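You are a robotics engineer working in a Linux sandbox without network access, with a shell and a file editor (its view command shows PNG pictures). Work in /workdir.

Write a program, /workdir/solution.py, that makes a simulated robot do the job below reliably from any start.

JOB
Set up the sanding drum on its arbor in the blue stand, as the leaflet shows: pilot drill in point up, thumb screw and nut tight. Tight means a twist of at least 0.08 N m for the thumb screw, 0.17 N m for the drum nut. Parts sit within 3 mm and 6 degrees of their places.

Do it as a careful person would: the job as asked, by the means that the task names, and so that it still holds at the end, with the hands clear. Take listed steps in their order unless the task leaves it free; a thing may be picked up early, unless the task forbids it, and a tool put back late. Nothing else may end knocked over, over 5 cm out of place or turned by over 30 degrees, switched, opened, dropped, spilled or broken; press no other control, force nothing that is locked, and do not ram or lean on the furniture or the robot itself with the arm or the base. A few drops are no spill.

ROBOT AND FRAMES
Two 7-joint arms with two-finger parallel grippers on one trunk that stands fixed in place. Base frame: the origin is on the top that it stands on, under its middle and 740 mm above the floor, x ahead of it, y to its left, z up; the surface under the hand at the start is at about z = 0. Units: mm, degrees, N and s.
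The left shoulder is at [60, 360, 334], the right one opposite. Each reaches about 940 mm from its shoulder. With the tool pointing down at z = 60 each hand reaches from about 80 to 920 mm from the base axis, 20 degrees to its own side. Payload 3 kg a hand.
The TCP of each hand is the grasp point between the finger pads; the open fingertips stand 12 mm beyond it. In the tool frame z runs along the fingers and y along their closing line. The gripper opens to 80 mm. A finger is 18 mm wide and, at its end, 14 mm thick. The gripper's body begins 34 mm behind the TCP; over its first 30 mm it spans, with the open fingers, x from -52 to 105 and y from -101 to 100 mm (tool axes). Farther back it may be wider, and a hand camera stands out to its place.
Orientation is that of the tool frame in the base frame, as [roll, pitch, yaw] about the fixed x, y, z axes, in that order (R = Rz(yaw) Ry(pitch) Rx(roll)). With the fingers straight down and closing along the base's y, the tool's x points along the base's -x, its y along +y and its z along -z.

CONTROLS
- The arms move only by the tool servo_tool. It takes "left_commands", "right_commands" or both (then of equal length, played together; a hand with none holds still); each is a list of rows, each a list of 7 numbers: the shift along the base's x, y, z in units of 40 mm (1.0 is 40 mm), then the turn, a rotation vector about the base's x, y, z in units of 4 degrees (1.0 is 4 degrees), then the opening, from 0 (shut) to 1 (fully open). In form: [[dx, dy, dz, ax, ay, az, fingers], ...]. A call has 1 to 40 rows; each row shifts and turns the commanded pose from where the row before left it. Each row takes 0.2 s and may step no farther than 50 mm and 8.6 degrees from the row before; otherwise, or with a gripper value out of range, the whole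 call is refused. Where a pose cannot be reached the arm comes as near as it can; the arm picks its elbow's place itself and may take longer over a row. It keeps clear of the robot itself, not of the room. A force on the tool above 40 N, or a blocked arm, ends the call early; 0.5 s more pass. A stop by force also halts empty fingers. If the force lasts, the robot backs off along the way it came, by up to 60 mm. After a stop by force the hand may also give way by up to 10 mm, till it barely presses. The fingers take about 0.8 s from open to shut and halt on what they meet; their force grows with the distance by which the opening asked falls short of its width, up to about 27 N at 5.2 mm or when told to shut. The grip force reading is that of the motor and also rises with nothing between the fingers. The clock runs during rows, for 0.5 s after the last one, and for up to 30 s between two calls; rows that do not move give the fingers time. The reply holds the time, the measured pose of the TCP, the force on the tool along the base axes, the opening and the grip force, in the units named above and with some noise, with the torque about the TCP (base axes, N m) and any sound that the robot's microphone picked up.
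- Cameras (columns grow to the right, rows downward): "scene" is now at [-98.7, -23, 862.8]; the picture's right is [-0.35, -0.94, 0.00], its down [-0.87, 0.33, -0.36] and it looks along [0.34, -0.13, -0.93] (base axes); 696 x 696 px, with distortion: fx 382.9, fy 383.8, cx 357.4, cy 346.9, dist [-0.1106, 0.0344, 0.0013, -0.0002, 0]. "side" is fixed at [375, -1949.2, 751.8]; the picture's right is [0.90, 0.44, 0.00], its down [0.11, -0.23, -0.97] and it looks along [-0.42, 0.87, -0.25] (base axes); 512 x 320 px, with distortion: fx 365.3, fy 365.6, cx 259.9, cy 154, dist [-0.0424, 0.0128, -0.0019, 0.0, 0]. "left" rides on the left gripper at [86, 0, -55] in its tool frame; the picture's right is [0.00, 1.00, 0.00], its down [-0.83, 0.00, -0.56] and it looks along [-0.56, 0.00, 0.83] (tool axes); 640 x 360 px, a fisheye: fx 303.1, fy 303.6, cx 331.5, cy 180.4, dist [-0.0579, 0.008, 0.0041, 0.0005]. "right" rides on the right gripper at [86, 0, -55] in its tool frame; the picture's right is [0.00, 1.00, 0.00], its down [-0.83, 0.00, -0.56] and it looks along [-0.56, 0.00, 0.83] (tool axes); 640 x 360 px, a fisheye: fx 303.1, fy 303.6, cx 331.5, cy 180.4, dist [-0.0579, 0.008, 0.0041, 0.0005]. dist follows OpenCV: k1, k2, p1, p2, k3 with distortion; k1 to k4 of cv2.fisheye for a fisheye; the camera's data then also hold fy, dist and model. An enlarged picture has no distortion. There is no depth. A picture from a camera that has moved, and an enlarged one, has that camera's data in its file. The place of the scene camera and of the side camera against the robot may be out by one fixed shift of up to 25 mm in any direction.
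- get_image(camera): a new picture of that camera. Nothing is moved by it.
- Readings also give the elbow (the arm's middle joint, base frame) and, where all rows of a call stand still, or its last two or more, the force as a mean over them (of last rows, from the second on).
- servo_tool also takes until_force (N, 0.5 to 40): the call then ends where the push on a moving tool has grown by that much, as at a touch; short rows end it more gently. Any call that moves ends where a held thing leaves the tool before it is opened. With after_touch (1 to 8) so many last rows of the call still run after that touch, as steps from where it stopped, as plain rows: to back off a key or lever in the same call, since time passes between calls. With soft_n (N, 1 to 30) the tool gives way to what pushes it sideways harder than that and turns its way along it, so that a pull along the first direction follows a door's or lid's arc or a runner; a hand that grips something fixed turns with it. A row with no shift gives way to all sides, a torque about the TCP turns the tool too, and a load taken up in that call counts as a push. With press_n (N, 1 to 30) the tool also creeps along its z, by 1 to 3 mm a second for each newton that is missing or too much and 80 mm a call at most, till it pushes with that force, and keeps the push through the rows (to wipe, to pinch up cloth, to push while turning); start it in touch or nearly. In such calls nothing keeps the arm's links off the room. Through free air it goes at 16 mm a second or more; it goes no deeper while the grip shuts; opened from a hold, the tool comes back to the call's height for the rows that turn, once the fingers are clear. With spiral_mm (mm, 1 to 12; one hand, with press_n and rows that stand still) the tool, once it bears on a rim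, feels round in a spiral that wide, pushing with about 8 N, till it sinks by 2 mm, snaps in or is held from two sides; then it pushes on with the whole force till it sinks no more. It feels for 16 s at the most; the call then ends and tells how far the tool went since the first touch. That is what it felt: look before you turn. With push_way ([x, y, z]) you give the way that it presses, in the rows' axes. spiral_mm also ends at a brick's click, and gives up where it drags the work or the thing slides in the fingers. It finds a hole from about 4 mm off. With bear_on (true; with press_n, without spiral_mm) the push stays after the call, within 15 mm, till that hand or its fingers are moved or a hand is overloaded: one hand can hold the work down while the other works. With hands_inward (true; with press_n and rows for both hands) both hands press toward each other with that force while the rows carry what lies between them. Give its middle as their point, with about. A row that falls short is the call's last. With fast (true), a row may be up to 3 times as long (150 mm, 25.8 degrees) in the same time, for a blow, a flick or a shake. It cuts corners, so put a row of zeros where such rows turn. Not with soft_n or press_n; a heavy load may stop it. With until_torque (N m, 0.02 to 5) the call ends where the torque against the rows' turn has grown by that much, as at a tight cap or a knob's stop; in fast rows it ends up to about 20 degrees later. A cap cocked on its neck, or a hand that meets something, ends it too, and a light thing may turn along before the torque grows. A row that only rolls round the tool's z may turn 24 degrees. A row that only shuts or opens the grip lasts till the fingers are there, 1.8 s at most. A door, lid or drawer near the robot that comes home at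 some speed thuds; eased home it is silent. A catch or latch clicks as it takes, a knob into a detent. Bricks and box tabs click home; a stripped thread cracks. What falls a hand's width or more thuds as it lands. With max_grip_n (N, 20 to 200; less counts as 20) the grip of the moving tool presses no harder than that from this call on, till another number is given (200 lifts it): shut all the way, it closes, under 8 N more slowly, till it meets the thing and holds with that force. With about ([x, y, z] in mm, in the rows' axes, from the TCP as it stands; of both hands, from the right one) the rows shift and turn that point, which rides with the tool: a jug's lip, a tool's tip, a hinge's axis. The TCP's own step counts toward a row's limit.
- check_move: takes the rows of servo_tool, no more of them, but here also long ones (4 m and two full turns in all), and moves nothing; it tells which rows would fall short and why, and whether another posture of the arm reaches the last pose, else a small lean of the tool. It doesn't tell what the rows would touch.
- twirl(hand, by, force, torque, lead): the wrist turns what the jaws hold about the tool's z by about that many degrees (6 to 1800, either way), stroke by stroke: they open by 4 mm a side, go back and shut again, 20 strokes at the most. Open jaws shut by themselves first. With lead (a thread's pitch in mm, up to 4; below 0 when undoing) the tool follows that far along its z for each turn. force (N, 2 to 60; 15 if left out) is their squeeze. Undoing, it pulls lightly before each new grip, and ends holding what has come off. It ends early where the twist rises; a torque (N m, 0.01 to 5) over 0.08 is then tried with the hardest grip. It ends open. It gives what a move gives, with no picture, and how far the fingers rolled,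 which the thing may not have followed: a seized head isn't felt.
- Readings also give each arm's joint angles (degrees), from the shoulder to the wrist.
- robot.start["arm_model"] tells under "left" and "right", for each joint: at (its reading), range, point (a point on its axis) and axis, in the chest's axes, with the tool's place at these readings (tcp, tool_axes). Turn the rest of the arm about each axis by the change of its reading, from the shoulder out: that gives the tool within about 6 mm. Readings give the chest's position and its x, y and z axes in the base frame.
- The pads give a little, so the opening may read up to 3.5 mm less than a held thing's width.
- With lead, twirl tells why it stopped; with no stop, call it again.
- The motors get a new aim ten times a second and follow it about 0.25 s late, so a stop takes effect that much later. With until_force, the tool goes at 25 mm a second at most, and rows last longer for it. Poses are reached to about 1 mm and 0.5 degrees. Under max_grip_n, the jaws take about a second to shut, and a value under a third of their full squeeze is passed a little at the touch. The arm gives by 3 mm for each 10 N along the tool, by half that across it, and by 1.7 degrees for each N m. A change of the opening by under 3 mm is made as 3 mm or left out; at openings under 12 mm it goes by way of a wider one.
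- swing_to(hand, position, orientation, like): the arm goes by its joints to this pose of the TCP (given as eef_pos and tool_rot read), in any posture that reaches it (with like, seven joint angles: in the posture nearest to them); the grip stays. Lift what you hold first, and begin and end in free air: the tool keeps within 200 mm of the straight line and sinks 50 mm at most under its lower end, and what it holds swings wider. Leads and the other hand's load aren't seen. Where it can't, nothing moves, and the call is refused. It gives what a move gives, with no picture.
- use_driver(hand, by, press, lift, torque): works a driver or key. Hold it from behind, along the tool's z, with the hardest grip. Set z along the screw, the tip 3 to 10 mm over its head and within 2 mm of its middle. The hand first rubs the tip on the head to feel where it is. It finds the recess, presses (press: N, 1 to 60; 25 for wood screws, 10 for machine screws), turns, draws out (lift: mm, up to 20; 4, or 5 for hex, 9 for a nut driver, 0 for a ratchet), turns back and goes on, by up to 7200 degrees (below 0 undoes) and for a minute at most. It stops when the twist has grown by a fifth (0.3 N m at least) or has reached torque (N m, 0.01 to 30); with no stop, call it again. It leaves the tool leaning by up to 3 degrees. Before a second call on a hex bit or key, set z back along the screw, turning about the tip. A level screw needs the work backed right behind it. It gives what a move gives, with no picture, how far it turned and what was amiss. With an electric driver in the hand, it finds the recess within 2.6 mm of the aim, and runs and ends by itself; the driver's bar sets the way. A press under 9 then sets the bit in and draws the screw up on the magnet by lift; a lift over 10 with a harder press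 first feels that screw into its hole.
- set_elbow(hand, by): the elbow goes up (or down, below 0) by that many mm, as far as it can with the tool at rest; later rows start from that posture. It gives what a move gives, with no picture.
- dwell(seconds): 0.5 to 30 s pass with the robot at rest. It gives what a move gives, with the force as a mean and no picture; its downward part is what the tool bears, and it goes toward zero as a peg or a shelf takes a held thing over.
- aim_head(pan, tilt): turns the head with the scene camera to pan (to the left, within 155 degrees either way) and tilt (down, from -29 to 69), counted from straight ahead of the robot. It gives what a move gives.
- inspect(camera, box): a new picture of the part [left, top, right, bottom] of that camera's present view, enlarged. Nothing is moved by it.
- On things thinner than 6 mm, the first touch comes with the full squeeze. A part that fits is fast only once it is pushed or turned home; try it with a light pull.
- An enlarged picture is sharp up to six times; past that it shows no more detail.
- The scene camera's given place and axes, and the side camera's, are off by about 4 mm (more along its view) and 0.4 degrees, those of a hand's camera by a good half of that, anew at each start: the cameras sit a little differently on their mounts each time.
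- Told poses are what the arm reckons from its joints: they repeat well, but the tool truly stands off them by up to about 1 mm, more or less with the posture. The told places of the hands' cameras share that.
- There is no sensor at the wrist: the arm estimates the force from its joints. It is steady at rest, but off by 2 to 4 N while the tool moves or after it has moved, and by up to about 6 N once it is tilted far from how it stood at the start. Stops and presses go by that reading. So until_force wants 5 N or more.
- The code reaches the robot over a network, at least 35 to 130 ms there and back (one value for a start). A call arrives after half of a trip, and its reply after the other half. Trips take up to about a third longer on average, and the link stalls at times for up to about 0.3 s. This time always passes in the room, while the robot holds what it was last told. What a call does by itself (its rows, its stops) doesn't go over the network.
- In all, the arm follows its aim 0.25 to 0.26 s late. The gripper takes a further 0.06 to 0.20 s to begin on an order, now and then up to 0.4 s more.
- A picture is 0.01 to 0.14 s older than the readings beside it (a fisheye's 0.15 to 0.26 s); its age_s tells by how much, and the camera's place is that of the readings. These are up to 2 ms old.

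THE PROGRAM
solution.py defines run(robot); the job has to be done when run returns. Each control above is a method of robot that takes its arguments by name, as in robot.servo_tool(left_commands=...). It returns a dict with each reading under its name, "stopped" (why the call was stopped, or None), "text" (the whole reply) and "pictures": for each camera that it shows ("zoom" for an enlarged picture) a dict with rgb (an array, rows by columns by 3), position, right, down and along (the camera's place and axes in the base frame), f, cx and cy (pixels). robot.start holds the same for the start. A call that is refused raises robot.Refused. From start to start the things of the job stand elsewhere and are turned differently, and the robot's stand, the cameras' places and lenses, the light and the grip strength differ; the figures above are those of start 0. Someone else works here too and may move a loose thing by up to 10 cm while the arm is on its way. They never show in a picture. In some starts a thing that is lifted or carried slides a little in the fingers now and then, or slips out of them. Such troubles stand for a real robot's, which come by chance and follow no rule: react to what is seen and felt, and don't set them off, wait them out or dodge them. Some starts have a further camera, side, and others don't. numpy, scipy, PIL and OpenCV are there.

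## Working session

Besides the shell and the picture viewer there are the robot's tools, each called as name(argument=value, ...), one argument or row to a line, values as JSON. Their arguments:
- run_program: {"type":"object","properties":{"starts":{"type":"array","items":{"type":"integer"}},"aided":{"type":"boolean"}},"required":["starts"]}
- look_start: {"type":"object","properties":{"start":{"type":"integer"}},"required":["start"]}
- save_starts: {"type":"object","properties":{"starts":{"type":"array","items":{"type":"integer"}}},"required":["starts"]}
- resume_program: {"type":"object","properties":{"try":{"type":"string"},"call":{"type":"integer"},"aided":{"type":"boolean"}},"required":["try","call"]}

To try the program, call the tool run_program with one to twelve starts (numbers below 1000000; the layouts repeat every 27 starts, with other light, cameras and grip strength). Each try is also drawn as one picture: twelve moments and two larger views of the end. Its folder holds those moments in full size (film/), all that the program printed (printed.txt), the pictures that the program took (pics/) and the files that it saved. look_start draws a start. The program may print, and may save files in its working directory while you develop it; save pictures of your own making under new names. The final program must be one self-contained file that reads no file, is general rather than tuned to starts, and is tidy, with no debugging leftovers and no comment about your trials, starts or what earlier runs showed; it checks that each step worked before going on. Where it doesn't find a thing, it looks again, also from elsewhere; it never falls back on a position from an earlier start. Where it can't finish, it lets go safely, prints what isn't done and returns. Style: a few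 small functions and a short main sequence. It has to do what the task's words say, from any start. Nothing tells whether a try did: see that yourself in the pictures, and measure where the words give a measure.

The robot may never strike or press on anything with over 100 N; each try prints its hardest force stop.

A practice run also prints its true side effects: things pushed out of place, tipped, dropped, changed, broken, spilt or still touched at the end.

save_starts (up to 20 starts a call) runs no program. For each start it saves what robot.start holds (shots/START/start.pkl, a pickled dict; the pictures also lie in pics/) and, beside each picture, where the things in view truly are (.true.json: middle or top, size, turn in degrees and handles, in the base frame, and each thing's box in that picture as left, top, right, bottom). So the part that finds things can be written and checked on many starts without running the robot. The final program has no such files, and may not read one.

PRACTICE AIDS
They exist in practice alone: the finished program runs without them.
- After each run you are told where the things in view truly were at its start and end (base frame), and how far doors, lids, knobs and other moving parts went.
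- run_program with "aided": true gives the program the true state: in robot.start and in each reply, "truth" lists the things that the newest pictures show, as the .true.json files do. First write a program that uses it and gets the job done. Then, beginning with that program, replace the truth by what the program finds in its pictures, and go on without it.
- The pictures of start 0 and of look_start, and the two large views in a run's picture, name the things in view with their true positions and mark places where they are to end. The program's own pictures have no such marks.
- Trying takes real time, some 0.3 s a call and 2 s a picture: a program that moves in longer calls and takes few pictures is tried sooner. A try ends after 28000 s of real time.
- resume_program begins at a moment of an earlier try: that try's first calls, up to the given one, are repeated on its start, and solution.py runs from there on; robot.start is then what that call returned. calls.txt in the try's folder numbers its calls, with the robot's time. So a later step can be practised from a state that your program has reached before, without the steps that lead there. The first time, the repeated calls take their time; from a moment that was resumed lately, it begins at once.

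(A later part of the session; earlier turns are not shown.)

```bash
cd /workdir && cat src/e_*.py
```

```text
# ---------------------------------------------------------------- picking up and putting down

# For each shape: its width between the pads, and how far above its bottom the fingertips go.
HOLDS = {ARBOR: (16, 90), DRILL: (6, 79), SCREW: (18, 14.6), WIDE_WASHER: (46.8, 0.4), RING: (37.6, 2), SLEEVE: (43, 26),
         BRASS_WASHER: (34, 0.4), NUT: (23.8, 3), FINGERTIPS: (13, 0)}
PAD = np.mgrid[-9:10, 0:1, -6:13].reshape(3, -1).T
YAWS, LEANS = np.arange(0, 360, 10), (0, 10, -10, 20, -20, 25, 30, 35, 40, 45, 50)

# For things that have fallen: the hand's leans, the tilt at which the long ones lie, and how far up their axes they may be held.
TIPPING = -25, -20, -10, 0, 10, 20, 30, 40, 45
RESTING_TILT, GRIP_POINTS = {ARBOR: 82, DRILL: 90, SCREW: 66}, {ARBOR: (74, 95), DRILL: (60, 90, 20), SCREW: (23, 12)}


def opening_for(shape):
    return HOLDS[shape][0] + 11


def held_at(shape, yaw, lean):
    """The shape in the tool's frame, when the fingers come at it with that yaw and lean."""
    R = down(yaw, lean)
    pad = PAD @ R.T
    lift = HOLDS[shape][1] - pad[:, 2].min()
    touching = pad[pad[:, 2] + lift < shape.height]
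    return Thing(shape, np.zeros(3)).within(at_height(-touching.mean(0), lift), R)


def held_across(thing, height, yaw, lean):
    """A fallen thing in the tool's frame, when the fingers come with that yaw and lean at the point so far up its axis."""
    R, point = down(yaw, lean), thing.at(height)
    pad = PAD @ R.T
    lift = max(max(1.05 * thing.lowest, 0) + 0.4 - pad[:, 2].min(), point[2] - pad[:, 2].mean())
    touching = pad[abs(pad[:, 2] + lift - point[2]) < 5]
    return thing.within(at_height(point - touching.mean(0), lift), R)


def tool_for(held, thing, height=0):
    """The tool's pose that has the held shape so high over the thing's place."""
    R = thing.R @ held.R.T
    return thing.p + height * thing.up - R @ held.p, R


def opening_over(thing, held):
    """The opening for going down on a thing, which may lie askew between the fingers if it has fallen."""
    if not thing.fallen:
        return opening_for(thing.shape)
    p, R = tool_for(held, thing)
    x, y, _ = ((thing.skin() - p) @ R).T
    return 2 * abs(y[abs(x) < 13]).max() + 9


def hover(held, thing, gap):
    """The pose from which the fingers go down to the thing; close to the arm's base they come along their own line."""
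    p, R = tool_for(held, thing)
    slant = np.interp(norm((p - SHOULDER)[:2]), (200, 260), (1, 0)) * (thing.shape not in IN_BLOCK and thing.p[2] < 20)
    depth = 2 * thing.shape.radius if thing.fallen else thing.shape.height - HOLDS[thing.shape][1]
    return p + (depth + gap) * unit((1 - slant) * thing.up - slant * R[:, 2]), R


def pick_risk(bench, thing, held, points):
    p, R = tool_for(held, thing)
    opening, above = opening_over(thing, held), hover(held, thing, 42)
    boxes, close = hand_boxes(opening), risk([(p, R), hover(held, thing, 20), above], points, opening)
    if headroom(p, R, boxes[:1]) < -0.2 or close == np.inf:
        return np.inf
    clutter = np.maximum(5 - gaps(bench.low, p, R, boxes), 0) @ [1, 0, 3, 3, 3]
    tried = sum(norm(rotvec(R @ other.T)) < 25 for other in bench.tried)
    return clutter + 4 * tried + max(close, safer_way(above, bench.overhead(*above), points, opening)[1])


def lookout(held, goal, height):
    """A pose beside the goal from which the camera sees it steeply, past the held thing."""
    p, R = tool_for(held, goal, height)
    aside = max(86 * norm(R[:2, 0]) - 55 * R[2, 0] - 35, 28)
    return p - aside * np.cross(goal.R[:, 2], R[:, 1]) * goal.R[2, 2], R


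def place_risks(bench, held, goal, stroke=0):
    """The risk of putting the held shape at the goal, for each way round; stroke is how far it must be free to turn."""
    points = bench.obstacles(without=bench.assembly() if goal.p[2] > 30 else ())
    risks = [risk([tool_for(held, goal.spun(yaw)), tool_for(held, goal.spun(yaw), 50), lookout(held, goal.spun(yaw), 95)], points,
                  opening_for(held.shape)) for yaw in YAWS]
    return maximum_filter(risks, stroke // 10 + 1, mode="wrap")


def plan_grip(bench, thing, goal, spin_costs=0, stroke=0):
    """The hold that is safest for both picking the thing up and putting it at the goal, or None; and its cost."""
    best, points = (None, np.inf), bench.obstacles(without=[thing])
    for lean in LEANS:
        if abs(lean) / 4 < best[1]:
            places = place_risks(bench.imagine(without=[thing]), held_at(thing.shape, 0, lean), goal, stroke)
            for yaw in range(0, 360, 5):
                held = held_at(thing.shape, yaw, lean)
                askew = (0, 3, 9, np.inf)[abs(yaw % 60 - 30) // 10] if thing.shape is NUT else 0
                cost = abs(lean) / 4 + askew + (np.roll(places, -yaw // 10) + spin_costs).min()
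                if cost < best[1]:
                    cost += pick_risk(bench, thing, held, points) + norm(rotvec(tool_for(held, thing)[1] @ bench.hand.R.T)) / 360
                    best = min(best, (held, cost), key=lambda choice: choice[1])
    log('plan', thing.shape.name, best[1], best[0] and angle_between(best[0].R[:, 2], -Z))
    return best


def laying_lean(held):
    """The hand's lean for laying a thing down, a long one flat and a short one upright, and how many degrees then lack."""
    lean, tilt = bearing([-held.R[2, 2], held.R[0, 2]]), RESTING_TILT.get(held.shape, 0)
    wishes = wrap(lean + np.array([-tilt, tilt]), 360 if tilt else 180)
    leans = np.clip(wishes, TIPPING[0], TIPPING[-1])
    return min(zip(leans, abs(wishes - leans)), key=lambda choice: choice[1])


def plan_rescue(bench, thing):
    """The hold on a fallen thing with which the hand can best stand it up again, or else take it into the open; or None."""
    shape, points, others = thing.shape, bench.obstacles(without=[thing]), bench.imagine(without=[thing])
    best, goal, skews = (None, np.inf), spot_for(bench, shape), range(0, 91 if shape is SCREW else 51, 10)
    for skew, height, lean, side in product(skews, GRIP_POINTS.get(shape, [shape.height / 2]), TIPPING, (0, 180)):
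        square = held_across(thing, height, bearing(thing.R[:, 2]) + side, lean)
        for sign in (1, -1):
            held = held_across(thing, height, bearing(thing.R[:, 2]) + side + sign * skew, lean)
            cost = laying_lean(held if thing.tilt > 150 else square)[1] + skew * (thing.tilt < 150) / 2
            cost += pick_risk(bench, thing, held, points) if cost < best[1] else 0
            if cost < best[1] and shape in RESTING_TILT:
                cost += 50 if skew and shape is SCREW else min(place_risks(others, square, goal).min(), 50)
            best = min(best, (held, cost), key=lambda choice: choice[1])
    log('rescue', shape.name, best[1], best[0] and bearing([-best[0].R[2, 2], best[0].R[0, 2]]), best[0] and best[0].R[1, 2], best[0] and best[0].p)
    return best[0]


def examine(bench, thing):
    """Looks closely at a loose thing from two sides and corrects its pose."""
    views = bench.views(thing.at((0.5 if thing.fallen else 0.7) * thing.shape.height), 14 + thing.body.size)
    seen = refit(thing, views)
    log('examined', seen)
    if seen.match < 0.22:
        bench.decoys.append(thing)
        raise Failed(f"the {thing.shape.name} is not where it was seen")
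    if (flat := levelled(seen, 1.5, 3)) is not seen:
        seen = fit(flat, views, [0.5, 0.5, 0, 0, 0, 0.5 * seen.fallen])
    if seen.shape is DRILL and seen.fallen:
        seen = point_on_top(seen, views)
    thing.p, thing.R, thing.match = seen.p, seen.R, seen.match


def take_hold(bench, thing, held):
    """Goes over the thing, looks once more, and shuts the fingers on it."""
    hand, shape = bench.hand, thing.shape
    bench.tried.append(tool_for(held, thing)[1])
    hand.opening = opening_over(thing, held)
    bench.go(*hover(held, thing, 42))
    bench.follow(line((hand.p, hand.R), hover(held, thing, 20), 15))
    view = hand.look(thing.at(0.7 * shape.height), 12 + shape.size)
    seen = fit(thing, [view], [1, 1, 0, 0, 0, 0], np.eye(3) if thing.fallen else thing.R)
    log('last look', seen, seen.match / (thing.match + 1e-3), seen.p - thing.p)
    if seen.match < 0.45 * thing.match and thing in bench.loose:
        raise Failed(f"the {shape.name} has moved")
    if norm(seen.p - thing.p) < 2:
        seen.p = (seen.p + thing.p) / 2
    hand.settle(*hover(held, seen, 6))
    to_touch = 2 * (seen.middle[2] < 3.1)
    for _ in range(2):
        short = hand.feel_to(*tool_for(held, seen, -to_touch)) - to_touch
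        log('short', short)
        if short < 2:
            break
    else:
        raise Failed(f"something is in the fingers' way at the {shape.name}")
    if to_touch or short > 0.7:
        hand.move(hand.p + 0.7 * seen.up)
    hand.grip(0, 20 if shape in (RING, SLEEVE) else 200)
    hand.held, hand.seen = seen.within(hand.p, hand.R), None
    if is_square(hand):
        hand.held = squared(hand.held, Z @ hand.R * (50 < seen.tilt < 150 and seen.fallen))
    log('gripped', hand.width, hand.held.p)
    check_hold(hand)


def squared(held, vertical):
    """The held thing as flat pads leave it: midway between them, turned about that axis to lie along them, the nut by its flats."""
    held = held.moved(np.zeros(3), turn(vertical, -wrap(bearing([np.cross(Y, vertical) @ held.R[:, 2], held.R[1, 2]]), 180)))
    held.p[1] = 0
    return held.spun(wrap(bearing(Y @ held.R), 60) * (held.shape is NUT))


def pick(bench, thing, held):
    hand = bench.hand
    take_hold(bench, thing, held)
    bench.loose.remove(thing)
    origin = hand.held.moved(hand.p, hand.R)
    if thing.shape in IN_BLOCK and not thing.fallen:
        bench.homes[thing.shape] = origin.p
    bench.follow(line((hand.p, hand.R), hover(held, origin, 30), 12))
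    check_grip(hand)


def is_square(hand):
    """Whether the fingers lie flat on what they hold; the nut or a fallen knob may be caught by its corners."""
    return hand.width < HOLDS[hand.held.shape][0] + 1.2


def check_grip(hand):
    shape = hand.held.shape
    if not -5 < hand.width - HOLDS[shape][0] < {NUT: 4.5, SCREW: 9}.get(shape, 1.2):
        hand.held = None
        raise Failed(f"the {shape.name} is not between the fingers")


def check_hold(hand):
    """Looks how the thing sits between the fingers, and takes in any clear change since the last look."""
    check_grip(hand)
    before, shape = hand.seen or hand.held, hand.held.shape
    thing, middle = before.moved(hand.p, hand.R), 0.5 * shape.height
    view = hand.look(hand.held.moved(hand.p, hand.R).at(middle), 12 + shape.size)
    tilt = 0.5 if shape.height > 50 else 2
    near, far = (fit(thing, [view], [doubt, 0.3, 1.5 * doubt, 0.3, tilt * doubt, 0], hand.R) for doubt in (0.6, 2.5))
    seen = (far if far.match > near.match + 0.06 else near).within(hand.p, hand.R)
    shift, angle = seen.at(middle) - before.at(middle), angle_between(seen.R[:, 2], before.R[:, 2])
    change = max(norm(np.cross(shift, unit(before.at(middle) - hand.eye))) / 0.8, angle / (0.7 + tilt))
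    if seen.match < 0.15:
        return
    if change > (1 if hand.seen else 2) and shape is not DRILL:
        hand.held = Thing(shape, hand.held.p + seen.p - before.p, seen.R @ before.R.T @ hand.held.R, seen.match)
    if change > 1 or not hand.seen:
        hand.seen = seen
    log('in hand', hand.held.moved(hand.p, hand.R), 'change', change, shift, angle, near.match, far.match, 'w', hand.width, hand)


def gap_to(hand, goal):
    """How far the held thing still is from its goal, along the goal's axis."""
    return (hand.held.moved(hand.p, hand.R).p - goal.p) @ goal.R[:, 2]


def slide_in(hand, goal, height=0, slack=2, twists=()):
    """Brings the held thing down to that height over its goal; where it catches, tries the twists and then a spiral."""
    axis = goal.R[:, 2]
    press = dict(rest=4, press_n=7, push_way=(-axis).tolist())
    hand.feel_to(*tool_for(hand.held, goal, height))
    log('slid', gap_to(hand, goal) - height)
    for angle in (*twists, None):
        caught = gap_to(hand, goal)
        if caught < height + slack:
            break
        if angle:
            hand.move(*tool_for(hand.held, goal.spun(angle), caught), **press)
        else:
            hand.play([], spiral_mm=3, **press)
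        if height + slack < gap_to(hand, goal) < caught - 1.5:
            hand.feel_to(hand.p + (height - gap_to(hand, goal)) * axis)
        log('twisted', angle, gap_to(hand, goal) - height)
    check_grip(hand)
    return gap_to(hand, goal) < height + slack


def let_go(bench):
    """Opens the fingers and draws them back."""
    hand = bench.hand
    held, thing = hand.held, hand.held.moved(hand.p, hand.R)
    hand.grip(max(opening_for(held.shape), hand.width + 8))
    hand.held = None
    bench.follow(line((hand.p, hand.R), hover(held, thing, 45), 15))


def free_spot(bench):
    """The clearest place on the bench within easy reach, out of the way of the hand that turns the thumb screw."""
    cells = BENCH[::12, ::12].reshape(-1, 2)
    x, y = (cells - bench.stand.p[:2]).T
    cells = cells[(abs(norm(cells - SHOULDER[:2]) - 430) < 110) & (cells[:, 0] > 150) & ((abs(x) > 140) | (y > 0)) & (np.hypot(x, y) > 190)]
    points = np.concatenate([bench.low, bench.obstacles()])
    near, tall = (cKDTree(some[:, :2]).query(cells)[0] for some in (points, points[points[:, 2] > 50]))
    return at_height(cells[np.minimum(near, 0.4 * tall).argmax()], 0)


def spot_for(bench, shape):
    """Just over the place where a part can be put down."""
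    return Thing(shape, 4 * Z + (bench.homes[shape] if shape in IN_BLOCK else free_spot(bench)))


def lay_down(bench):
    """Lays the held thing on a free spot, turned so that it is easy to pick up and stand up again."""
    hand, shape, spot, points = bench.hand, bench.hand.held.shape, free_spot(bench), bench.obstacles()
    choices, boxes = [], hand_boxes(opening_for(shape))
    for R in (down(yaw, laying_lean(hand.held)[0]) for yaw in YAWS):
        thing = hand.held.moved(np.zeros(3), R)
        p = spot - at_height(thing.middle, min(thing.lowest, headroom(0 * Z, R, boxes[:1]) - 1))
        thing = lying(shape, spot, bearing(thing.R[:, 2]), RESTING_TILT.get(shape, 0))
        cost = risk([(p, R), (p + 45 * Z, R)], points, opening_for(shape)) + 3 * max(5 - gaps(bench.low, p, R, boxes).min(), 0)
        if thing.fallen:
            again = held_across(thing, GRIP_POINTS[shape][0], bearing(thing.R[:, 2]) + 180, TIPPING[0])
            cost += min(pick_risk(bench, thing, again, points), 20)
        choices.append((cost, p, R, thing))
    _, p, R, thing = min(choices, key=lambda choice: choice[0])
    bench.go(p + 45 * Z, R)
    hand.move(p + 15 * Z, R, step=15)
    hand.feel_to(p, R)
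    check_grip(hand)
    let_go(bench)
    bench.loose.append(thing)
    log('laid down', thing)


def put_down(bench):
    """Stands the held thing on a free spot, or back in the block; where that does not work, lays it down."""
    hand, in_block = bench.hand, bench.hand.held.shape in IN_BLOCK
    goal = spot_for(bench, hand.held.shape)
    risks = place_risks(bench, hand.held, goal) + 0.1 * (YAWS > 0)
    if risks.min() < np.inf and is_square(hand):
        goal = goal.spun(YAWS[risks.argmin()])
        bench.go(*tool_for(hand.held, goal, 45))
        check_hold(hand)
        hand.settle(*tool_for(hand.held, goal, BLOCK_TOP + 6 - goal.p[2] if in_block else 11))
        if slide_in(hand, goal, -7, 10 if in_block else 20):
            let_go(bench)
            bench.loose.append(goal.moved(-4 * Z))
            log('put down', goal)
            return
        hand.move(*tool_for(hand.held, goal, 45), step=15)
    lay_down(bench)


def set_aside(bench, thing):
    examine(bench, thing)
    held = plan_rescue(bench, thing) if thing.fallen else plan_grip(bench, thing, spot_for(bench, thing.shape))[0]
    if not held:
        raise Failed(f"the {thing.shape.name} cannot be gripped")
    pick(bench, thing, held)
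    put_down(bench)


def is_threaded(bench):
    """Whether the held thing is round the drill or the spindle, so that lifting it might pull the arbor out of the stand."""
    thing = bench.hand.held.moved(bench.hand.p, bench.hand.R)
    return bool(bench.mounted) and thing.shape not in IN_BLOCK and norm((thing.p - bench.stand.p)[:2]) < 8 and thing.p[2] < 195


def back_off(bench):
    """After a mishap: draws the hand back, and puts down what comes with it."""
    hand = bench.hand
    for _ in range(3):
        with suppress(Failed):
            if hand.held:
                check_grip(hand)
                if is_threaded(bench) or bench.placed and hand.feel_to(hand.p + 60 * (hand.R @ hand.held.R)[:, 2]) > 55:
                    return let_go(bench)
                bench.placed = None
                return put_down(bench)
    hand.grip(max(hand.width + 10, 30))
    hand.held = None
    hand.feel_to(hand.p + 40 * unit(Z * -hand.R[2, 2] - 0.3 * hand.R[:, 2]))
```

```bash
cd /workdir && cat src/f_*.py; cat build.py mk.sh rsc.sh res.sh ll.sh
```

```text
# ---------------------------------------------------------------- the job

# The leaflet's steps: each part, and its height over the arbor's lower end.
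STEPS = [(ARBOR, 0), (DRILL, 34), (SCREW, 42), (WIDE_WASHER, 58.5), (RING, 61.5), (RING, 73.5), (RING, 85.5), (SLEEVE, 61.5),
         (BRASS_WASHER, 97.5), (NUT, 100.5)]
ARBOR_SEAT, HOLE_HEIGHT, DRILL_POINT = 55, 42, 144
STACKED = WIDE_WASHER, RING, SLEEVE, BRASS_WASHER
TIGHT = {SCREW: 0.08, NUT: 0.17}
STROKE = {SCREW: 40, NUT: 80}


def side_hole(arbor, yaw=0):
    return Thing(SIDE_HOLE, arbor.at(HOLE_HEIGHT), arbor.R @ turn(Z, yaw) @ turn(Y, 90))


def hole_contrast(hole, view):
    """How much brighter the lower half of the ring round the hole is than both the hole and the hub."""
    if not view.shows(hole.at(13), 60) or abs(wrap(bearing(hole.R[:, 2]) - bearing(view.origin - hole.p))) > 52:
        return np.nan
    angle = np.radians(np.arange(-100, 101, 5))
    arcs = [np.c_[r * np.cos(a), r * np.sin(a), np.sqrt(out ** 2 - (r * np.sin(a)) ** 2)]
            for r, a, out in ((4.1, angle, 13.6), (1.2, angle, 13), (7, 0.7 * angle, 13))]
    points = np.array(arcs)[:, None] + np.outer([-0.7, 0.2, 1.1], X)[:, None]
    u, v = np.moveaxis(view.pixels(hole.p + points @ hole.R.T).round().astype(int), -1, 0)
    ring, core, hub = colours(view.rgb[v, u])[..., 0]
    return np.minimum(ring - [core, hub], 0.45).mean(-1).min(0).max()


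def turn_to_hole(bench, arbor, side=None, looks=5):
    """Looks round the arbor for its side hole and turns its x axis there, or else to the side least seen; tells which."""
    views, contrast = [], np.zeros(180)
    while len(views) < looks and contrast.max() < 0.2:
        views.append(bench.view(arbor.at(HOLE_HEIGHT), 28, views, apart=75, slope=35, side=None if views else side))
        seen = fit(arbor, views[-1:], [0.7, 0.7, 0, 0, 0, 0])
        contrast = np.fmax(contrast, [hole_contrast(side_hole(seen, yaw), views[-1]) for yaw in range(0, 360, 2)])
        log('hole', contrast.max(), wrap(2 * contrast.argmax() + bearing(arbor.R[:, 0])), seen)
    unseen = np.min([abs(wrap(np.arange(0, 360, 2) - bearing((view.origin - arbor.p) @ arbor.R))) for view in views], 0)
    clear = contrast.max() >= 0.2
    arbor.R = arbor.spun(2 * gaussian_filter1d(contrast ** 3 if clear else contrast + unseen / 400, 4, mode="wrap").argmax()).R
    return clear


def goal_of(bench, shape, seat):
    """Where a part belongs, what holds it there, and how far along its axis it is clear of that."""
    if shape is ARBOR:
        return Thing(ARBOR, bench.stand.at(ARBOR_SEAT), bench.stand.R), bench.stand, 36
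    spindle = Thing(SPINDLE, at_height(bench.mounted[0].p, ARBOR_SEAT), bench.stand.R)
    if shape is SCREW:
        return Thing(SCREW, side_hole(spindle).at(3), side_hole(spindle).R), side_hole(spindle), 18
    return Thing(shape, spindle.at(seat)), spindle, 86 if shape is DRILL else DRILL_POINT + 4 - seat


def deepest(held, goal, holder):
    """How far over its goal the fingers have to leave a part, so that they stay clear of the stand and the drill's point."""
    if held.shape in (ARBOR, DRILL, SCREW):
        return 2.5 if held.shape is SCREW else -1.5
    upright = -held.R[2, 2]
    return max(holder.at(DRILL_POINT)[2] - (33 - 3 * np.sqrt(max(1 - upright ** 2, 0)) + held.p[2]) / upright - goal.p[2], 0)


def plan(bench, thing, goal):
    """The best hold for taking the thing to its goal, and its cost."""
    if thing.shape is ARBOR:
        return plan_grip(bench, thing, goal, np.where(YAWS % 60, np.inf, 8 * (YAWS > 0)))
    return plan_grip(bench, thing, goal, stroke=STROKE.get(thing.shape, 0))


def clear_the_stand(bench):
    """Finds the parts, and sets aside those that would be hard to get at with the arbor and the drill in the stand."""
    bench.survey()
    for thing in [thing for thing in bench.loose if thing.shape not in (ARBOR, *IN_BLOCK)]:
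        later = bench.imagine(without=[other for other in bench.loose if other is not thing])
        later.mounted = [Thing(DRUM, bench.stand.at(ARBOR_SEAT))]
        cost = plan(later, thing, Thing(thing.shape, bench.stand.at(160)))[1]
        if cost > 13 and cost > 5 + plan_grip(bench, thing, Thing(thing.shape, free_spot(bench)))[1] and thing in bench.loose:
            set_aside(bench, uncover(bench, thing))


def covers(bench, thing):
    return [other for other in bench.loose if other.at(other.shape.height)[2] > thing.at(thing.shape.height)[2] - 3
            and other is not thing and not thing.fallen and norm((other.p - thing.p)[:2]) < other.shape.radius + thing.shape.radius - 4]


def uncover(bench, thing):
    for cover in covers(bench, thing):
        set_aside(bench, cover)
    return thing


def choose(bench, goal):
    """The loose part for the goal that lies freest; if there is none, it may be under another, or at the goal already."""
    if bench.all(goal.shape):
        return uncover(bench, min(bench.all(goal.shape), key=lambda one: len(covers(bench, one)) - one.match))
    for thing in [thing for thing in bench.loose if thing.shape.height < 5 < thing.p[2] and goal.shape.height < 15]:
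        set_aside(bench, thing)
    bench.decoys, bench.placed = [], goal
    raise Failed(f"no {goal.shape.name} was found")


def make_room(bench, thing, goal):
    """Sets aside the part that keeps the hand from the thing or its goal, or else the thing itself, for a better hold."""
    others = [other for other in bench.loose if other is not thing and other.shape not in IN_BLOCK]
    for other in sorted(others, key=lambda one: min(norm(one.p - thing.p), norm(one.p - goal.p))):
        if plan(bench.imagine(without=[other]), thing, goal)[0]:
            return set_aside(bench, other)
    set_aside(bench, max(others, key=lambda one: one.shape.height) if thing.shape in IN_BLOCK else thing)


def fetch(bench, goal):
    """Picks up the part that belongs at the goal, and returns the goal turned to suit the hand."""
    for _ in range(5):
        thing = choose(bench, goal)
        if thing.fallen:
            set_aside(bench, thing)
            continue
        if thing.p[2] < 40:
            examine(bench, thing)
            if goal.shape is ARBOR:
                bench.hole_seen = turn_to_hole(bench, thing)
        held, _ = plan(bench, thing, goal)
        if held:
            pick(bench, thing, held)
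            risks = place_risks(bench, bench.hand.held, goal, STROKE.get(goal.shape, 0))
            risks = np.minimum(risks, 99) + (np.where(YAWS % 60, np.inf, 8 * (YAWS > 0)) if goal.shape is ARBOR else 0)
            log('place risks', risks.min(), YAWS[risks.argmin()], (risks < 99).sum())
            if risks.min() < 99 and is_square(bench.hand):
                return goal.spun(YAWS[risks.argmin()])
            put_down(bench)
        else:
            make_room(bench, thing, goal)
    raise Failed(f"there is no room to take the {goal.shape.name} to its place")


def aim(bench, goal, holder, height):
    """Lines the held thing up so high over its goal, going by a last look at it and at the holder; returns the true goal."""
    hand = bench.hand
    bench.go(*lookout(hand.held, goal, height + 8))
    check_hold(hand)
    seen = fit(holder, [hand.look(holder.at(holder.shape.height), 12 + holder.shape.radius)], [1.2, 1.2, 0, 0, 0, 0], holder.R)
    log('holder', seen, seen.p - holder.p)
    if seen.match > 0.18:
        goal = goal.moved(seen.p - holder.p)
    hand.move(*tool_for(hand.held, goal, height + 8), rest=0)
    hand.settle(*tool_for(hand.held, goal, height))
    return goal


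def put_in(bench, place, holder, clear):
    """Fetches a part and slides it to its place, with a new aim if it catches early; returns the goal as the hand sees it."""
    hand, shape, goal = bench.hand, place.shape, fetch(bench, place)
    twists = [sign * angle for angle in range(5, 31, 5) for sign in (1, -1) if shape is ARBOR]
    for _ in range(3):
        aimed = aim(bench, goal, holder, clear)
        bench.placed = place
        if shape in (*STACKED, NUT):
            mouth = tool_for(hand.held, aimed, (shape.height if shape is SLEEVE else holder.at(SPINDLE.height)[2] - goal.p[2]) + 2)
            if hand.feel_to(*mouth) < 2:
                hand.settle(*mouth)
        if slide_in(hand, aimed, deepest(hand.held, aimed, holder), {ARBOR: 8, DRILL: 12, SCREW: 4, NUT: 9}.get(shape, 6), twists):
            return aimed
        if is_threaded(bench):
            break
        hand.feel_to(hand.p + (clear - gap_to(hand, aimed)) * aimed.R[:, 2])
        bench.placed = None
    raise Failed(f"the {shape.name} does not go into its place")


def press_down(bench, holder):
    """Pushes a part that has caught on the spindle down with both fingertips."""
    hand, goal = bench.hand, Thing(FINGERTIPS, holder.at(90))
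    costs = np.array([place_risks(bench, held_at(FINGERTIPS, 0, lean), goal) + abs(lean) / 4 for lean in LEANS])
    lean, yaw = np.unravel_index(costs.argmin(), costs.shape)
    tips, goal = held_at(FINGERTIPS, 0, LEANS[lean]), goal.spun(YAWS[yaw])
    hand.opening = opening_for(FINGERTIPS)
    bench.go(*tool_for(tips, goal, 75))
    hand.settle(*tool_for(tips, goal, 60))
    for force in (8, 20):
        short = hand.feel_to(*tool_for(tips, goal, deepest(tips, goal, holder)), force=force)
        log('pressed', short)
    hand.move(*tool_for(tips, goal, 75), step=15)


def take_again(bench, goal, holder):
    """Takes hold of a part that is on its way into place, and pushes it on; returns the goal turned to suit the hand."""
    caught = bench.placed
    height = max((caught.p - goal.p) @ goal.R[:, 2], deepest(held_at(goal.shape, 0, 0), goal, holder))
    thing = Thing(goal.shape, goal.at(height), goal.R @ turn(Z, bearing(caught.R[:, 0] @ goal.R)), caught.match)
    held, _ = plan_grip(bench.imagine(without=bench.assembly()), thing, thing, np.where(YAWS, np.inf, 0), STROKE.get(goal.shape, 0))
    if not held:
        raise Failed(f"the {goal.shape.name} cannot be gripped again")
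    take_hold(bench, thing, held)
    goal = Thing(goal.shape, goal.p, (bench.hand.R @ bench.hand.held.R))
    slide_in(bench.hand, goal, deepest(bench.hand.held, goal, holder), 9)
    return goal


def screw_home(bench, goal, lowest):
    """Turns the held thing clockwise, stroke by stroke and pushing lightly, until its twist measures tight.

    The knob then slips between the pads, and the nut's corners force them apart, which takes twice the twist that it needs."""
    hand, shape, height = bench.hand, goal.shape, gap_to(bench.hand, goal)
    free = place_risks(bench, hand.held, goal) < 9
    back, forth = (10 * sign * max(np.argmin([*np.roll(free, -(sign < 0))[::sign][:10], False]) - 1, 3) for sign in (1, -1))

    def arc(first, last, height):
        angles = np.linspace(first, last, int(abs(last - first) / 7.5) + 2)
        return [tool_for(hand.held, goal.spun(angle), height) for angle in angles]
    bench.follow(arc(0, back, height))
    start, twists = back, [0, 0, 0]
    for stroke in range(70):
        end = forth + 10 * (stroke % 4 if shape is NUT else 0)
        poses = arc(start, end, height)
        ease = [tool_for(hand.held, goal.spun(end + angle), height) for angle in (4, 2.5, 1.5, 0.7, 0)]
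        if hand.play([0, *arc(start, end + 7, height - 1.5), *ease], start=poses[0], rest=0, max_grip_n=40):
            hand.grip(opening_for(shape) - 3)
            hand.settle(*poses[0])
            continue
        loaded, width = hand.torque, hand.width
        hand.grip(opening_for(shape) - 3)
        twists.append((loaded - hand.torque) @ goal.R[:, 2])
        log('stroke', stroke, start, end, 'twist', twists[-1], width, hand.held.moved(hand.p, hand.R).p - goal.p)
        if np.mean(twists[-4:]) > 1.3 * TIGHT[shape] or shape is NUT and width > HOLDS[NUT][0] + 1.4:
            return True
        start = end + max((back - end) // 60, 1) * 60 if shape is NUT else back
        height = max(height - 0.5, lowest)
        bench.follow(arc(end, start, height), start=poses[-1], rest=0)
    raise Failed(f"the {shape.name} does not get tight")


def look_for(bench, goal, clear):
    """Looks from two sides for the part at its goal or on its way there; None if it is not there."""
    shape, axis = goal.shape, goal.R[:, 2]
    if shape is DRILL:
        thing, heights = Thing(DRILL_END, goal.p), np.zeros(1)
    else:
        thing, heights = goal, np.arange(-14 if shape is RING else -4, clear, 0.5)
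    middle = thing.at(min(heights.mean(), 15) + thing.shape.outside[:, 1].mean())
    views = bench.views(middle, 18 + thing.shape.size, slope=35)
    tries = []
    for one in [thing.spun(angle) for angle in (range(0, 60, 10) if shape is NUT else [0])]:
        rating = sum(agreement(one, view, 0.4, 1)[0](np.pad(np.outer(heights, axis), [(0, 0), (0, 3)])) for view in views)
        tries.append((rating.max(), one.moved(heights[rating.argmax()] * axis)))
    seen = fit(max(tries, key=lambda one: one[0])[1], views, [0.7, 0.7, 0.7 * (shape is not DRILL), 0.7, 0.7, 3 * (shape is NUT)], goal.R)
    log('confirm', seen, (seen.p - goal.p) @ goal.R)
    if seen.match > 0.18 and (seen.p - goal.p) @ axis > -2.5:
        return seen


def faces_right(bench, arbor):
    """Whether the seated arbor's side hole faces the hand that is to turn the thumb screw."""
    clear = turn_to_hole(bench, arbor, bench.stand.R[:, 0], 1 if bench.hole_seen else 5)
    turned = 60 * round(bearing(arbor.R[:, 0] @ bench.stand.R) / 60) * (clear or not bench.hole_seen)
    arbor.R, bench.hole_seen = bench.stand.R @ turn(Z, turned), clear or bench.hole_seen
    return turned == 0


def is_home(thing, place, holder):
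    """Whether a part is in its place, or so far down the spindle that the next ones will push it there."""
    sunk = thing.shape in STACKED and thing.at(thing.shape.height)[2] < holder.at(102)[2]
    return sunk or (thing.p - place.p) @ place.R[:, 2] < 2


def mount(bench, shape, seat):
    """One step of the leaflet, checked by looking, and tried anew after each mishap."""
    place, holder, clear = goal_of(bench, shape, seat)
    bench.tried, lost, tight = [], False, False
    for _ in range(14):
        try:
            if bench.placed:
                bench.placed = look_for(bench, place, clear)
                lost = not bench.placed
            if bench.placed and is_home(bench.placed, place, holder) and (tight or shape not in TIGHT):
                if shape is not ARBOR or faces_right(bench, bench.placed):
                    bench.mounted, bench.placed = [*bench.mounted, bench.placed], None
                    return
                bench.loose, bench.placed = [*bench.loose, bench.placed], None
            if lost:
                bench.survey()
                lost = False
            if bench.placed and shape in STACKED:
                press_down(bench, holder)
                continue
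            goal = take_again(bench, place, holder) if bench.placed else put_in(bench, place, holder, clear)
            tight = shape in TIGHT and screw_home(bench, goal, deepest(bench.hand.held, goal, holder))
            let_go(bench)
        except Failed as failure:
            print("Trying again:", failure)
            back_off(bench)
            lost = not bench.placed
    raise Failed(f"the {shape.name} could not be mounted")


def centre_arbor(bench):
    """Tightening the nut leaves the arbor at one end of its play in the socket; a grip on the thumb screw turns it back."""
    hand, held, goal = bench.hand, held_at(SCREW, 0, 0), goal_of(bench, SCREW, 0)[0]
    take_hold(bench, goal, held)
    hand.settle(*tool_for(held, goal))
    let_go(bench)
    seen = fit(goal, [hand.look(goal.at(19), 24)], [0, 1, 0.3, 0, 0, 0], goal.R)
    log('centred', seen, (seen.p - goal.p) @ goal.R)
    if abs((seen.p - goal.p) @ goal.R[:, 1]) > 1.2:
        raise Failed("the arbor stands askew in its socket")


def insist(step, bench):
    """Does a step, and tries it anew after a mishap."""
    for tries_left in (3, 2, 1, 0):
        try:
            return step(bench)
        except Failed as failure:
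            if not tries_left:
                raise
            print("Trying again:", failure)
            back_off(bench)


def park_left(robot):
    """Takes the left hand out of the right one's way."""
    p, R = pose_in(robot.start, "left")
    robot.servo_tool(left_commands=rows_through([(p, R), *line((p, R), (np.array([400.0, 330, 400]), R))], FULL_OPENING))
    swing(robot, "left", np.array([130.0, 800, 400]), down(80), [-80, -10, 0, 125, 0, 65, 0])


def run(robot):
    park_left(robot)
    bench = Bench(Hand(robot))
    try:
        bench.hand.move(np.array([400, bench.hand.p[1], 380]))
        insist(clear_the_stand, bench)
        for shape, seat in STEPS:
            mount(bench, shape, seat)
        insist(centre_arbor, bench)
        print("The sanding drum is set up.")
    except Failed as failure:
        back_off(bench)
        print(f"Stopped: {failure}. Not done:", ", ".join(shape.name for shape in PARTS[len(bench.mounted):]) or "centring the arbor")
    with suppress(Failed):
        bench.go(*bench.overhead(np.array([400, -450, 0]), down(0)))
"python3 build.py: the self-contained solution.py, without the development log lines"
import glob,re,ast,subprocess
src='\n\n'.join(open(f).read().rstrip('\n')+'\n' for f in sorted(glob.glob('/workdir/src/[a-z]_*.py')))
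src=src.replace('def log(*a): pass\n\n\n','')
src=''.join(l for l in src.splitlines(True) if not re.match(r'\s*log\(',l))
ast.parse(src); assert 'log(' not in src.replace('np.log(','')
open('/workdir/solution.py','w').write(src); open('/workdir/final.py','w').write(src)
print(len(src.splitlines()),'lines'); subprocess.run('python3 -m pyflakes /workdir/solution.py',shell=True)
# usage: sh mk.sh TAG  -> dev solution.py running a frozen copy of the sources
cd /workdir; python3 -c "
import glob
open('sol.py','w').write('\n\n'.join(open(f).read().rstrip('\n')+'\n' for f in sorted(glob.glob('src/[a-z]_*.py'))))"
mkdir -p frozen; cp sol.py frozen/$1.py; python3 -m pyflakes sol.py 2>/dev/null
cat > solution.py <<EOF
import sys; sys.path.insert(0,'/workdir')
import harness
def run(robot):
    harness.drive(robot,harness.load('/workdir/frozen/$1.py'),'$1')
EOF
# usage: sh rsc.sh TAG LAYOUT NSTEPS : resume driver for the d2 drop experiments
sh /workdir/res.sh $1 d2_$2_c43 "bench.homes={t.shape:t.p for t in bench.loose if t.shape in IN_BLOCK}; hand.opening=50; bench.survey()
screw_home=lambda *a:True; ih=is_home; is_home=lambda t,p,h:t.shape is SCREW or ih(t,p,h)
for shape,seat in STEPS[:$3]: mount(bench,shape,seat)"
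# usage: sh res.sh TAG STATE 'python statements using sol, bench'
sh /workdir/mk.sh $1
cat > /workdir/solution.py <<EOF
import sys; sys.path.insert(0,'/workdir')
import harness, numpy as np
def run(robot):
    sol=harness.load('/workdir/frozen/$1.py')
    def main(r):
        bench=harness.restore(r,sol,'/workdir/logs/$2.state'); hand=bench.hand
        g=vars(sol); g.update(bench=bench,hand=hand,robot=r)
        exec('''$3''',g)
    harness.drive(robot,sol,'$1',main)
EOF
# usage: sh ll.sh [skip]: the key lines of the newest log
f=$(ls -t /workdir/logs/*.txt | head -1); basename $f
grep "STEP\|examined\|rescue\|gripped\|down\|PRINT\|twisted\|slid\|Error\|File\|confirm\|halves" $f | sed 's/ F \[.*//; s/  */ /g' | cut -d' ' -f1,3- | cut -c1-${W:-110} | tail -n +${1:-1}
```

```bash
cd /workdir && cat harness.py | head -90; grep -h "found" logs/c*.txt logs/f*.txt logs/d2*.txt | grep "thumb" | sed 's/  */ /g' | cut -c1-130 | awk '{$1="";$2="";print}' | sort | uniq | head -70
```

```text
"dev only: runs sol.py with logging to /workdir/logs/<id>.txt and views to .pkl"
import sys,time,pickle,os,traceback,glob,importlib.util
import numpy as np,cv2
np.set_printoptions(precision=2,suppress=True,linewidth=250)
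def layout(robot):
    for f in glob.glob('/workdir/shots/*/start.pkl'):
        d=pickle.load(open(f,'rb'))
        if np.abs(np.array(d['right_eef_pos'])-robot.start['right_eef_pos']).max()<3 and np.abs(np.array(d['left_eef_pos'])-robot.start['left_eef_pos']).max()<3:
            return int(f.split('/')[-2])
    return 'x%d'%robot.start['right_eef_pos'][0]
def load(path):
    spec=importlib.util.spec_from_file_location('sol',path); sol=importlib.util.module_from_spec(spec); sys.modules['sol']=sol; spec.loader.exec_module(sol); return sol
def drive(robot,sol,tag,main=None):
    os.makedirs('/workdir/logs',exist_ok=True)
    base=f'/workdir/logs/{tag}_{layout(robot)}'
    while os.path.exists(base+'.txt'): base+='b'
    out=open(base+'.txt','w',buffering=1); pk=open(base+'.pkl','wb'); S=dict(t=0,n=0,truth=[],calls=0,reply=None); t0=time.time()
    class R:
        def __getattr__(s,k):
            f=getattr(robot,k)
            if k in('start','Refused'): return f
            def g(**kw):
                S['calls']+=1; r=f(**kw)
                if r.get('truth'): S['truth']=r['truth']
                return r
            return g
    def fmt(x):
        if isinstance(x,sol.Thing):
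            c=x.at(x.shape.height/2); s=f"<{x.shape.name.split()[-1]} {x.p.round(1)} t{x.tilt:.1f} m{x.match:.2f}"
            T=[t for t in S['truth'] if t['name']==x.shape.name or x.shape.name in('spindle','side hole') and t['name']=='sanding arbor']
            if x.shape.name=='pilot drill': c=x.at(55)
            if x.tilt>45: s+=f' y{sol.bearing(x.R[:,2]):.0f}'
            if x.shape.name=='side hole': c=x.p+[0,0,13]
            if T:
                t=min(T,key=lambda t:np.linalg.norm(c-t['centre'])); s+=f" err{(c-t['centre']).round(1)} T(t{t['tilt']} y{t['yaw']:.0f})"
            return s+'>'
        if isinstance(x,sol.Hand):
            T=[t for t in S['truth'] if x.held and t['name']==x.held.shape.name]
            if not T: return '-'
            t=min(T,key=lambda t:np.linalg.norm(x.p-t['centre'])); return f"TRUE{((t['centre']-x.p)@x.R).round(1)}"
        if isinstance(x,(float,np.floating)): return f'{x:.2f}'
        if isinstance(x,(list,tuple)): return '['+' '.join(fmt(y) for y in x)+']'
        return str(x)
    def log(*a):
        if a[0]=='reply': S['t']=a[1]['t']; S['reply']=a[1]; return
        if a[0]=='view':
            v=a[1]; v.n=S['n']; S['n']+=1
            pickle.dump(('view',dict(v.__dict__,rgb=cv2.imencode('.jpg',v.rgb[...,::-1],[1,97])[1],truth=S['truth'],p=S['reply']['right_eef_pos'])),pk); pk.flush(); return
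        if a[0] in('stopped','short','slid'): a=a+('F',np.array(S['reply']['right_wrist_force']),'M',np.array(S['reply']['right_ft_torque']))
        if a[0]=='short' and len(a)>6: a=a+(S['reply']['right_joint angles'],)
        out.write(f"{S['t']:.0f}s c{S['calls']} v{S['n']-1} "+' '.join(fmt(x) for x in a)+'\n')
        th=[(x.shape.name,x.p,x.R) for x in a if isinstance(x,sol.Thing)]
        if th: pickle.dump(('things',a[0],S['n']-1,th),pk); pk.flush()
    checkpoint(sol,S,base); sol.log=log; sol.print=lambda *a:(log('PRINT',*a),print(*a))
    try: (main or sol.run)(R())
    except BaseException: out.write(traceback.format_exc()); print(traceback.format_exc()[-300:])
    if S['truth']: log('FINAL',[f"{t['name'].split()[-1]}{t['centre']}" for t in S['truth'] if t['name'].split()[-1] in 'arbor drill screw washer ring sleeve nut'.split()])
    log('END real',round(time.time()-t0),'cpu',round(time.process_time())); print(base)
def checkpoint(sol,S,base):
    "wrap the steps so that the bench is pickled before each"
    def wrap(name):
        f=getattr(sol,name)
        def g(bench,*a,**k):
            r,bench.hand.robot,l,bench.lanes=bench.hand.robot,None,bench.lanes,None
            fs,bench.first_survey=bench.first_survey,None
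            pickle.dump(bench,open(f"{base}_c{S['calls']}.state",'wb')); bench.hand.robot,bench.lanes,bench.first_survey=r,l,fs
            if hasattr(first_survey,'base'): open(base+'.first','w').write(first_survey.base)
            sol.log('STEP',name,*[getattr(x,'name',x) for x in a if not callable(x)]); return f(bench,*a,**k)
        setattr(sol,name,g)
    sol.save=lambda bench:None
    for n in ('mount','clear_the_stand','save'): wrap(n)
def restore(robot,sol,path):
    class U(pickle.Unpickler):
        pass
    bench=pickle.load(open(path,'rb')); bench.hand.robot=robot
    shapes={s.name:s for s in vars(sol).values() if isinstance(s,sol.Shape)}
    for t in bench.loose+bench.mounted+bench.decoys+[bench.stand]: t.shape=sol.DRILL if t in bench.loose and t.shape.name=='pilot drill' else shapes[t.shape.name]
    bench.lanes=sol.cycle([(320,-675),(390,-585),(360,-625)]); bench.hand.origin=None; bench.__dict__.setdefault('hole_seen',False)
    bench.__dict__.setdefault('homes',{}); bench.first_survey=first_survey(sol,path,bench.hand.mount)
    bench.hand.note(robot.dwell(seconds=0.5)); return bench
def first_survey(sol,path,mount):
    base=path.rsplit('_c',1)[0]; V=[]
    if os.path.exists(base+'.first'): base=open(base+'.first').read()
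    with open(base+'.pkl','rb') as f:
        while len(V)<12:
            r=pickle.load(f)
            if r[0]=='view':
                d=r[1]; v=sol.View.__new__(sol.View); v.__dict__.update(d); v.rgb=np.ascontiguousarray(cv2.imdecode(d['rgb'],1)[...,::-1]); v.fields={}; v.correct(mount); V.append(v)
    first_survey.base=base
    return sol.Survey(V)
  v136 PRINT Trying again: no thumb screw was found
  v162 PRINT Trying again: no thumb screw was found
```

```bash
cd /workdir && grep -h "examined" logs/f*.txt logs/e*.txt 2>/dev/null | sed 's/  */ /g' | cut -c1-140 | head -40; ls logs/*.txt | tail -30; df -h /workdir | tail -1
```

```text
331s c25 v13 examined <arbor [245.7 -41.7 8. ] t80.9 m0.46 y-8 err[0.5 0.5 0.7] T(t82 y-9)>
379s c51 v18 examined <arbor [192.3 -30. 0.1] t0.1 m0.66 err[ 0.2 -0. 0.1] T(t0 y-111)>
448s c93 v29 examined <drill [106.4 108.9 3.4] t88.7 m0.70 y-176 err[0.6 0. 1.6] T(t90 y94)>
508s c120 v33 examined <drill [172.5 18.8 3.1] t90.1 m0.73 y-70 err[0.2 0. 0. ] T(t90 y-160)>
564s c149 v38 examined <drill [306. 59.6 4. ] t0.4 m0.40 err[ 0.8 -0.1 0. ] T(t0 y84)>
620s c183 v46 examined <screw [232.1 22.3 8.7] t89.3 m0.52 y9 err[-0.1 0.3 -0.2] T(t90 y100)>
671s c209 v51 examined <screw [305.4 9.9 22. ] t0.4 m0.75 err[0.3 0. 0. ] T(t0 y88)>
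371s c25 v13 examined <arbor [ 497.7 -411.3 0.8] t0.1 m0.65 err[-0.3 -0.4 0.8] T(t0 y-147)>
441s c69 v23 examined <drill [169.6 77.4 3.1] t90.0 m0.68 y-22 err[-0.6 0.4 0.1] T(t90 y-112)>
495s c96 v28 examined <drill [304.6 60.6 4. ] t0.2 m0.38 err[-0.3 -0.2 0. ] T(t0 y117)>
553s c130 v36 examined <screw [232.5 94.6 23.8] t179.6 m0.57 y-15 err[-0.5 0.6 -0.2] T(t180 y125)>
600s c152 v40 examined <screw [220.2 91.9 0.7] t51.7 m0.28 y-102 err[ 2.2 5.7 -3.9] T(t180 y28)>
675s c185 v45 examined <screw [227.5 76.9 24.3] t179.5 m0.59 y120 err[0.5 0. 0.3] T(t180 y-28)>
727s c207 v49 examined <screw [256.7 76.4 2.5] t61.6 m0.53 y-179 err[-0.9 -0.7 1.2] T(t64 y-114)>
777s c233 v54 examined <screw [304.2 10.3 22. ] t0.3 m0.63 err[0.2 0.3 0. ] T(t0 y-109)>
logs/b2_x355.txt
logs/b3_x354.txt
logs/c1_0.txt
logs/c1_1.txt
logs/c1_11.txt
logs/c1_3.txt
logs/c1_4.txt
logs/c1_8.txt
logs/c2_0.txt
logs/c2_13.txt
logs/c2_7.txt
logs/c3_10.txt
logs/c3_13.txt
logs/c3_3.txt
logs/c3_4.txt
logs/c3_6.txt
logs/c3_7.txt
logs/d2_0.txt
logs/d2_12.txt
logs/d2_15.txt
logs/d2_2.txt
logs/d2_5.txt
logs/d2_8.txt
logs/f1_x169.txt
logs/f2_x280.txt
logs/sw_x339.txt
logs/sw_x353.txt
logs/x1_10.txt
logs/x1_7.txt
logs/x2_0.txt
/dev/vda        252G  4.5G   77G   6% /
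```

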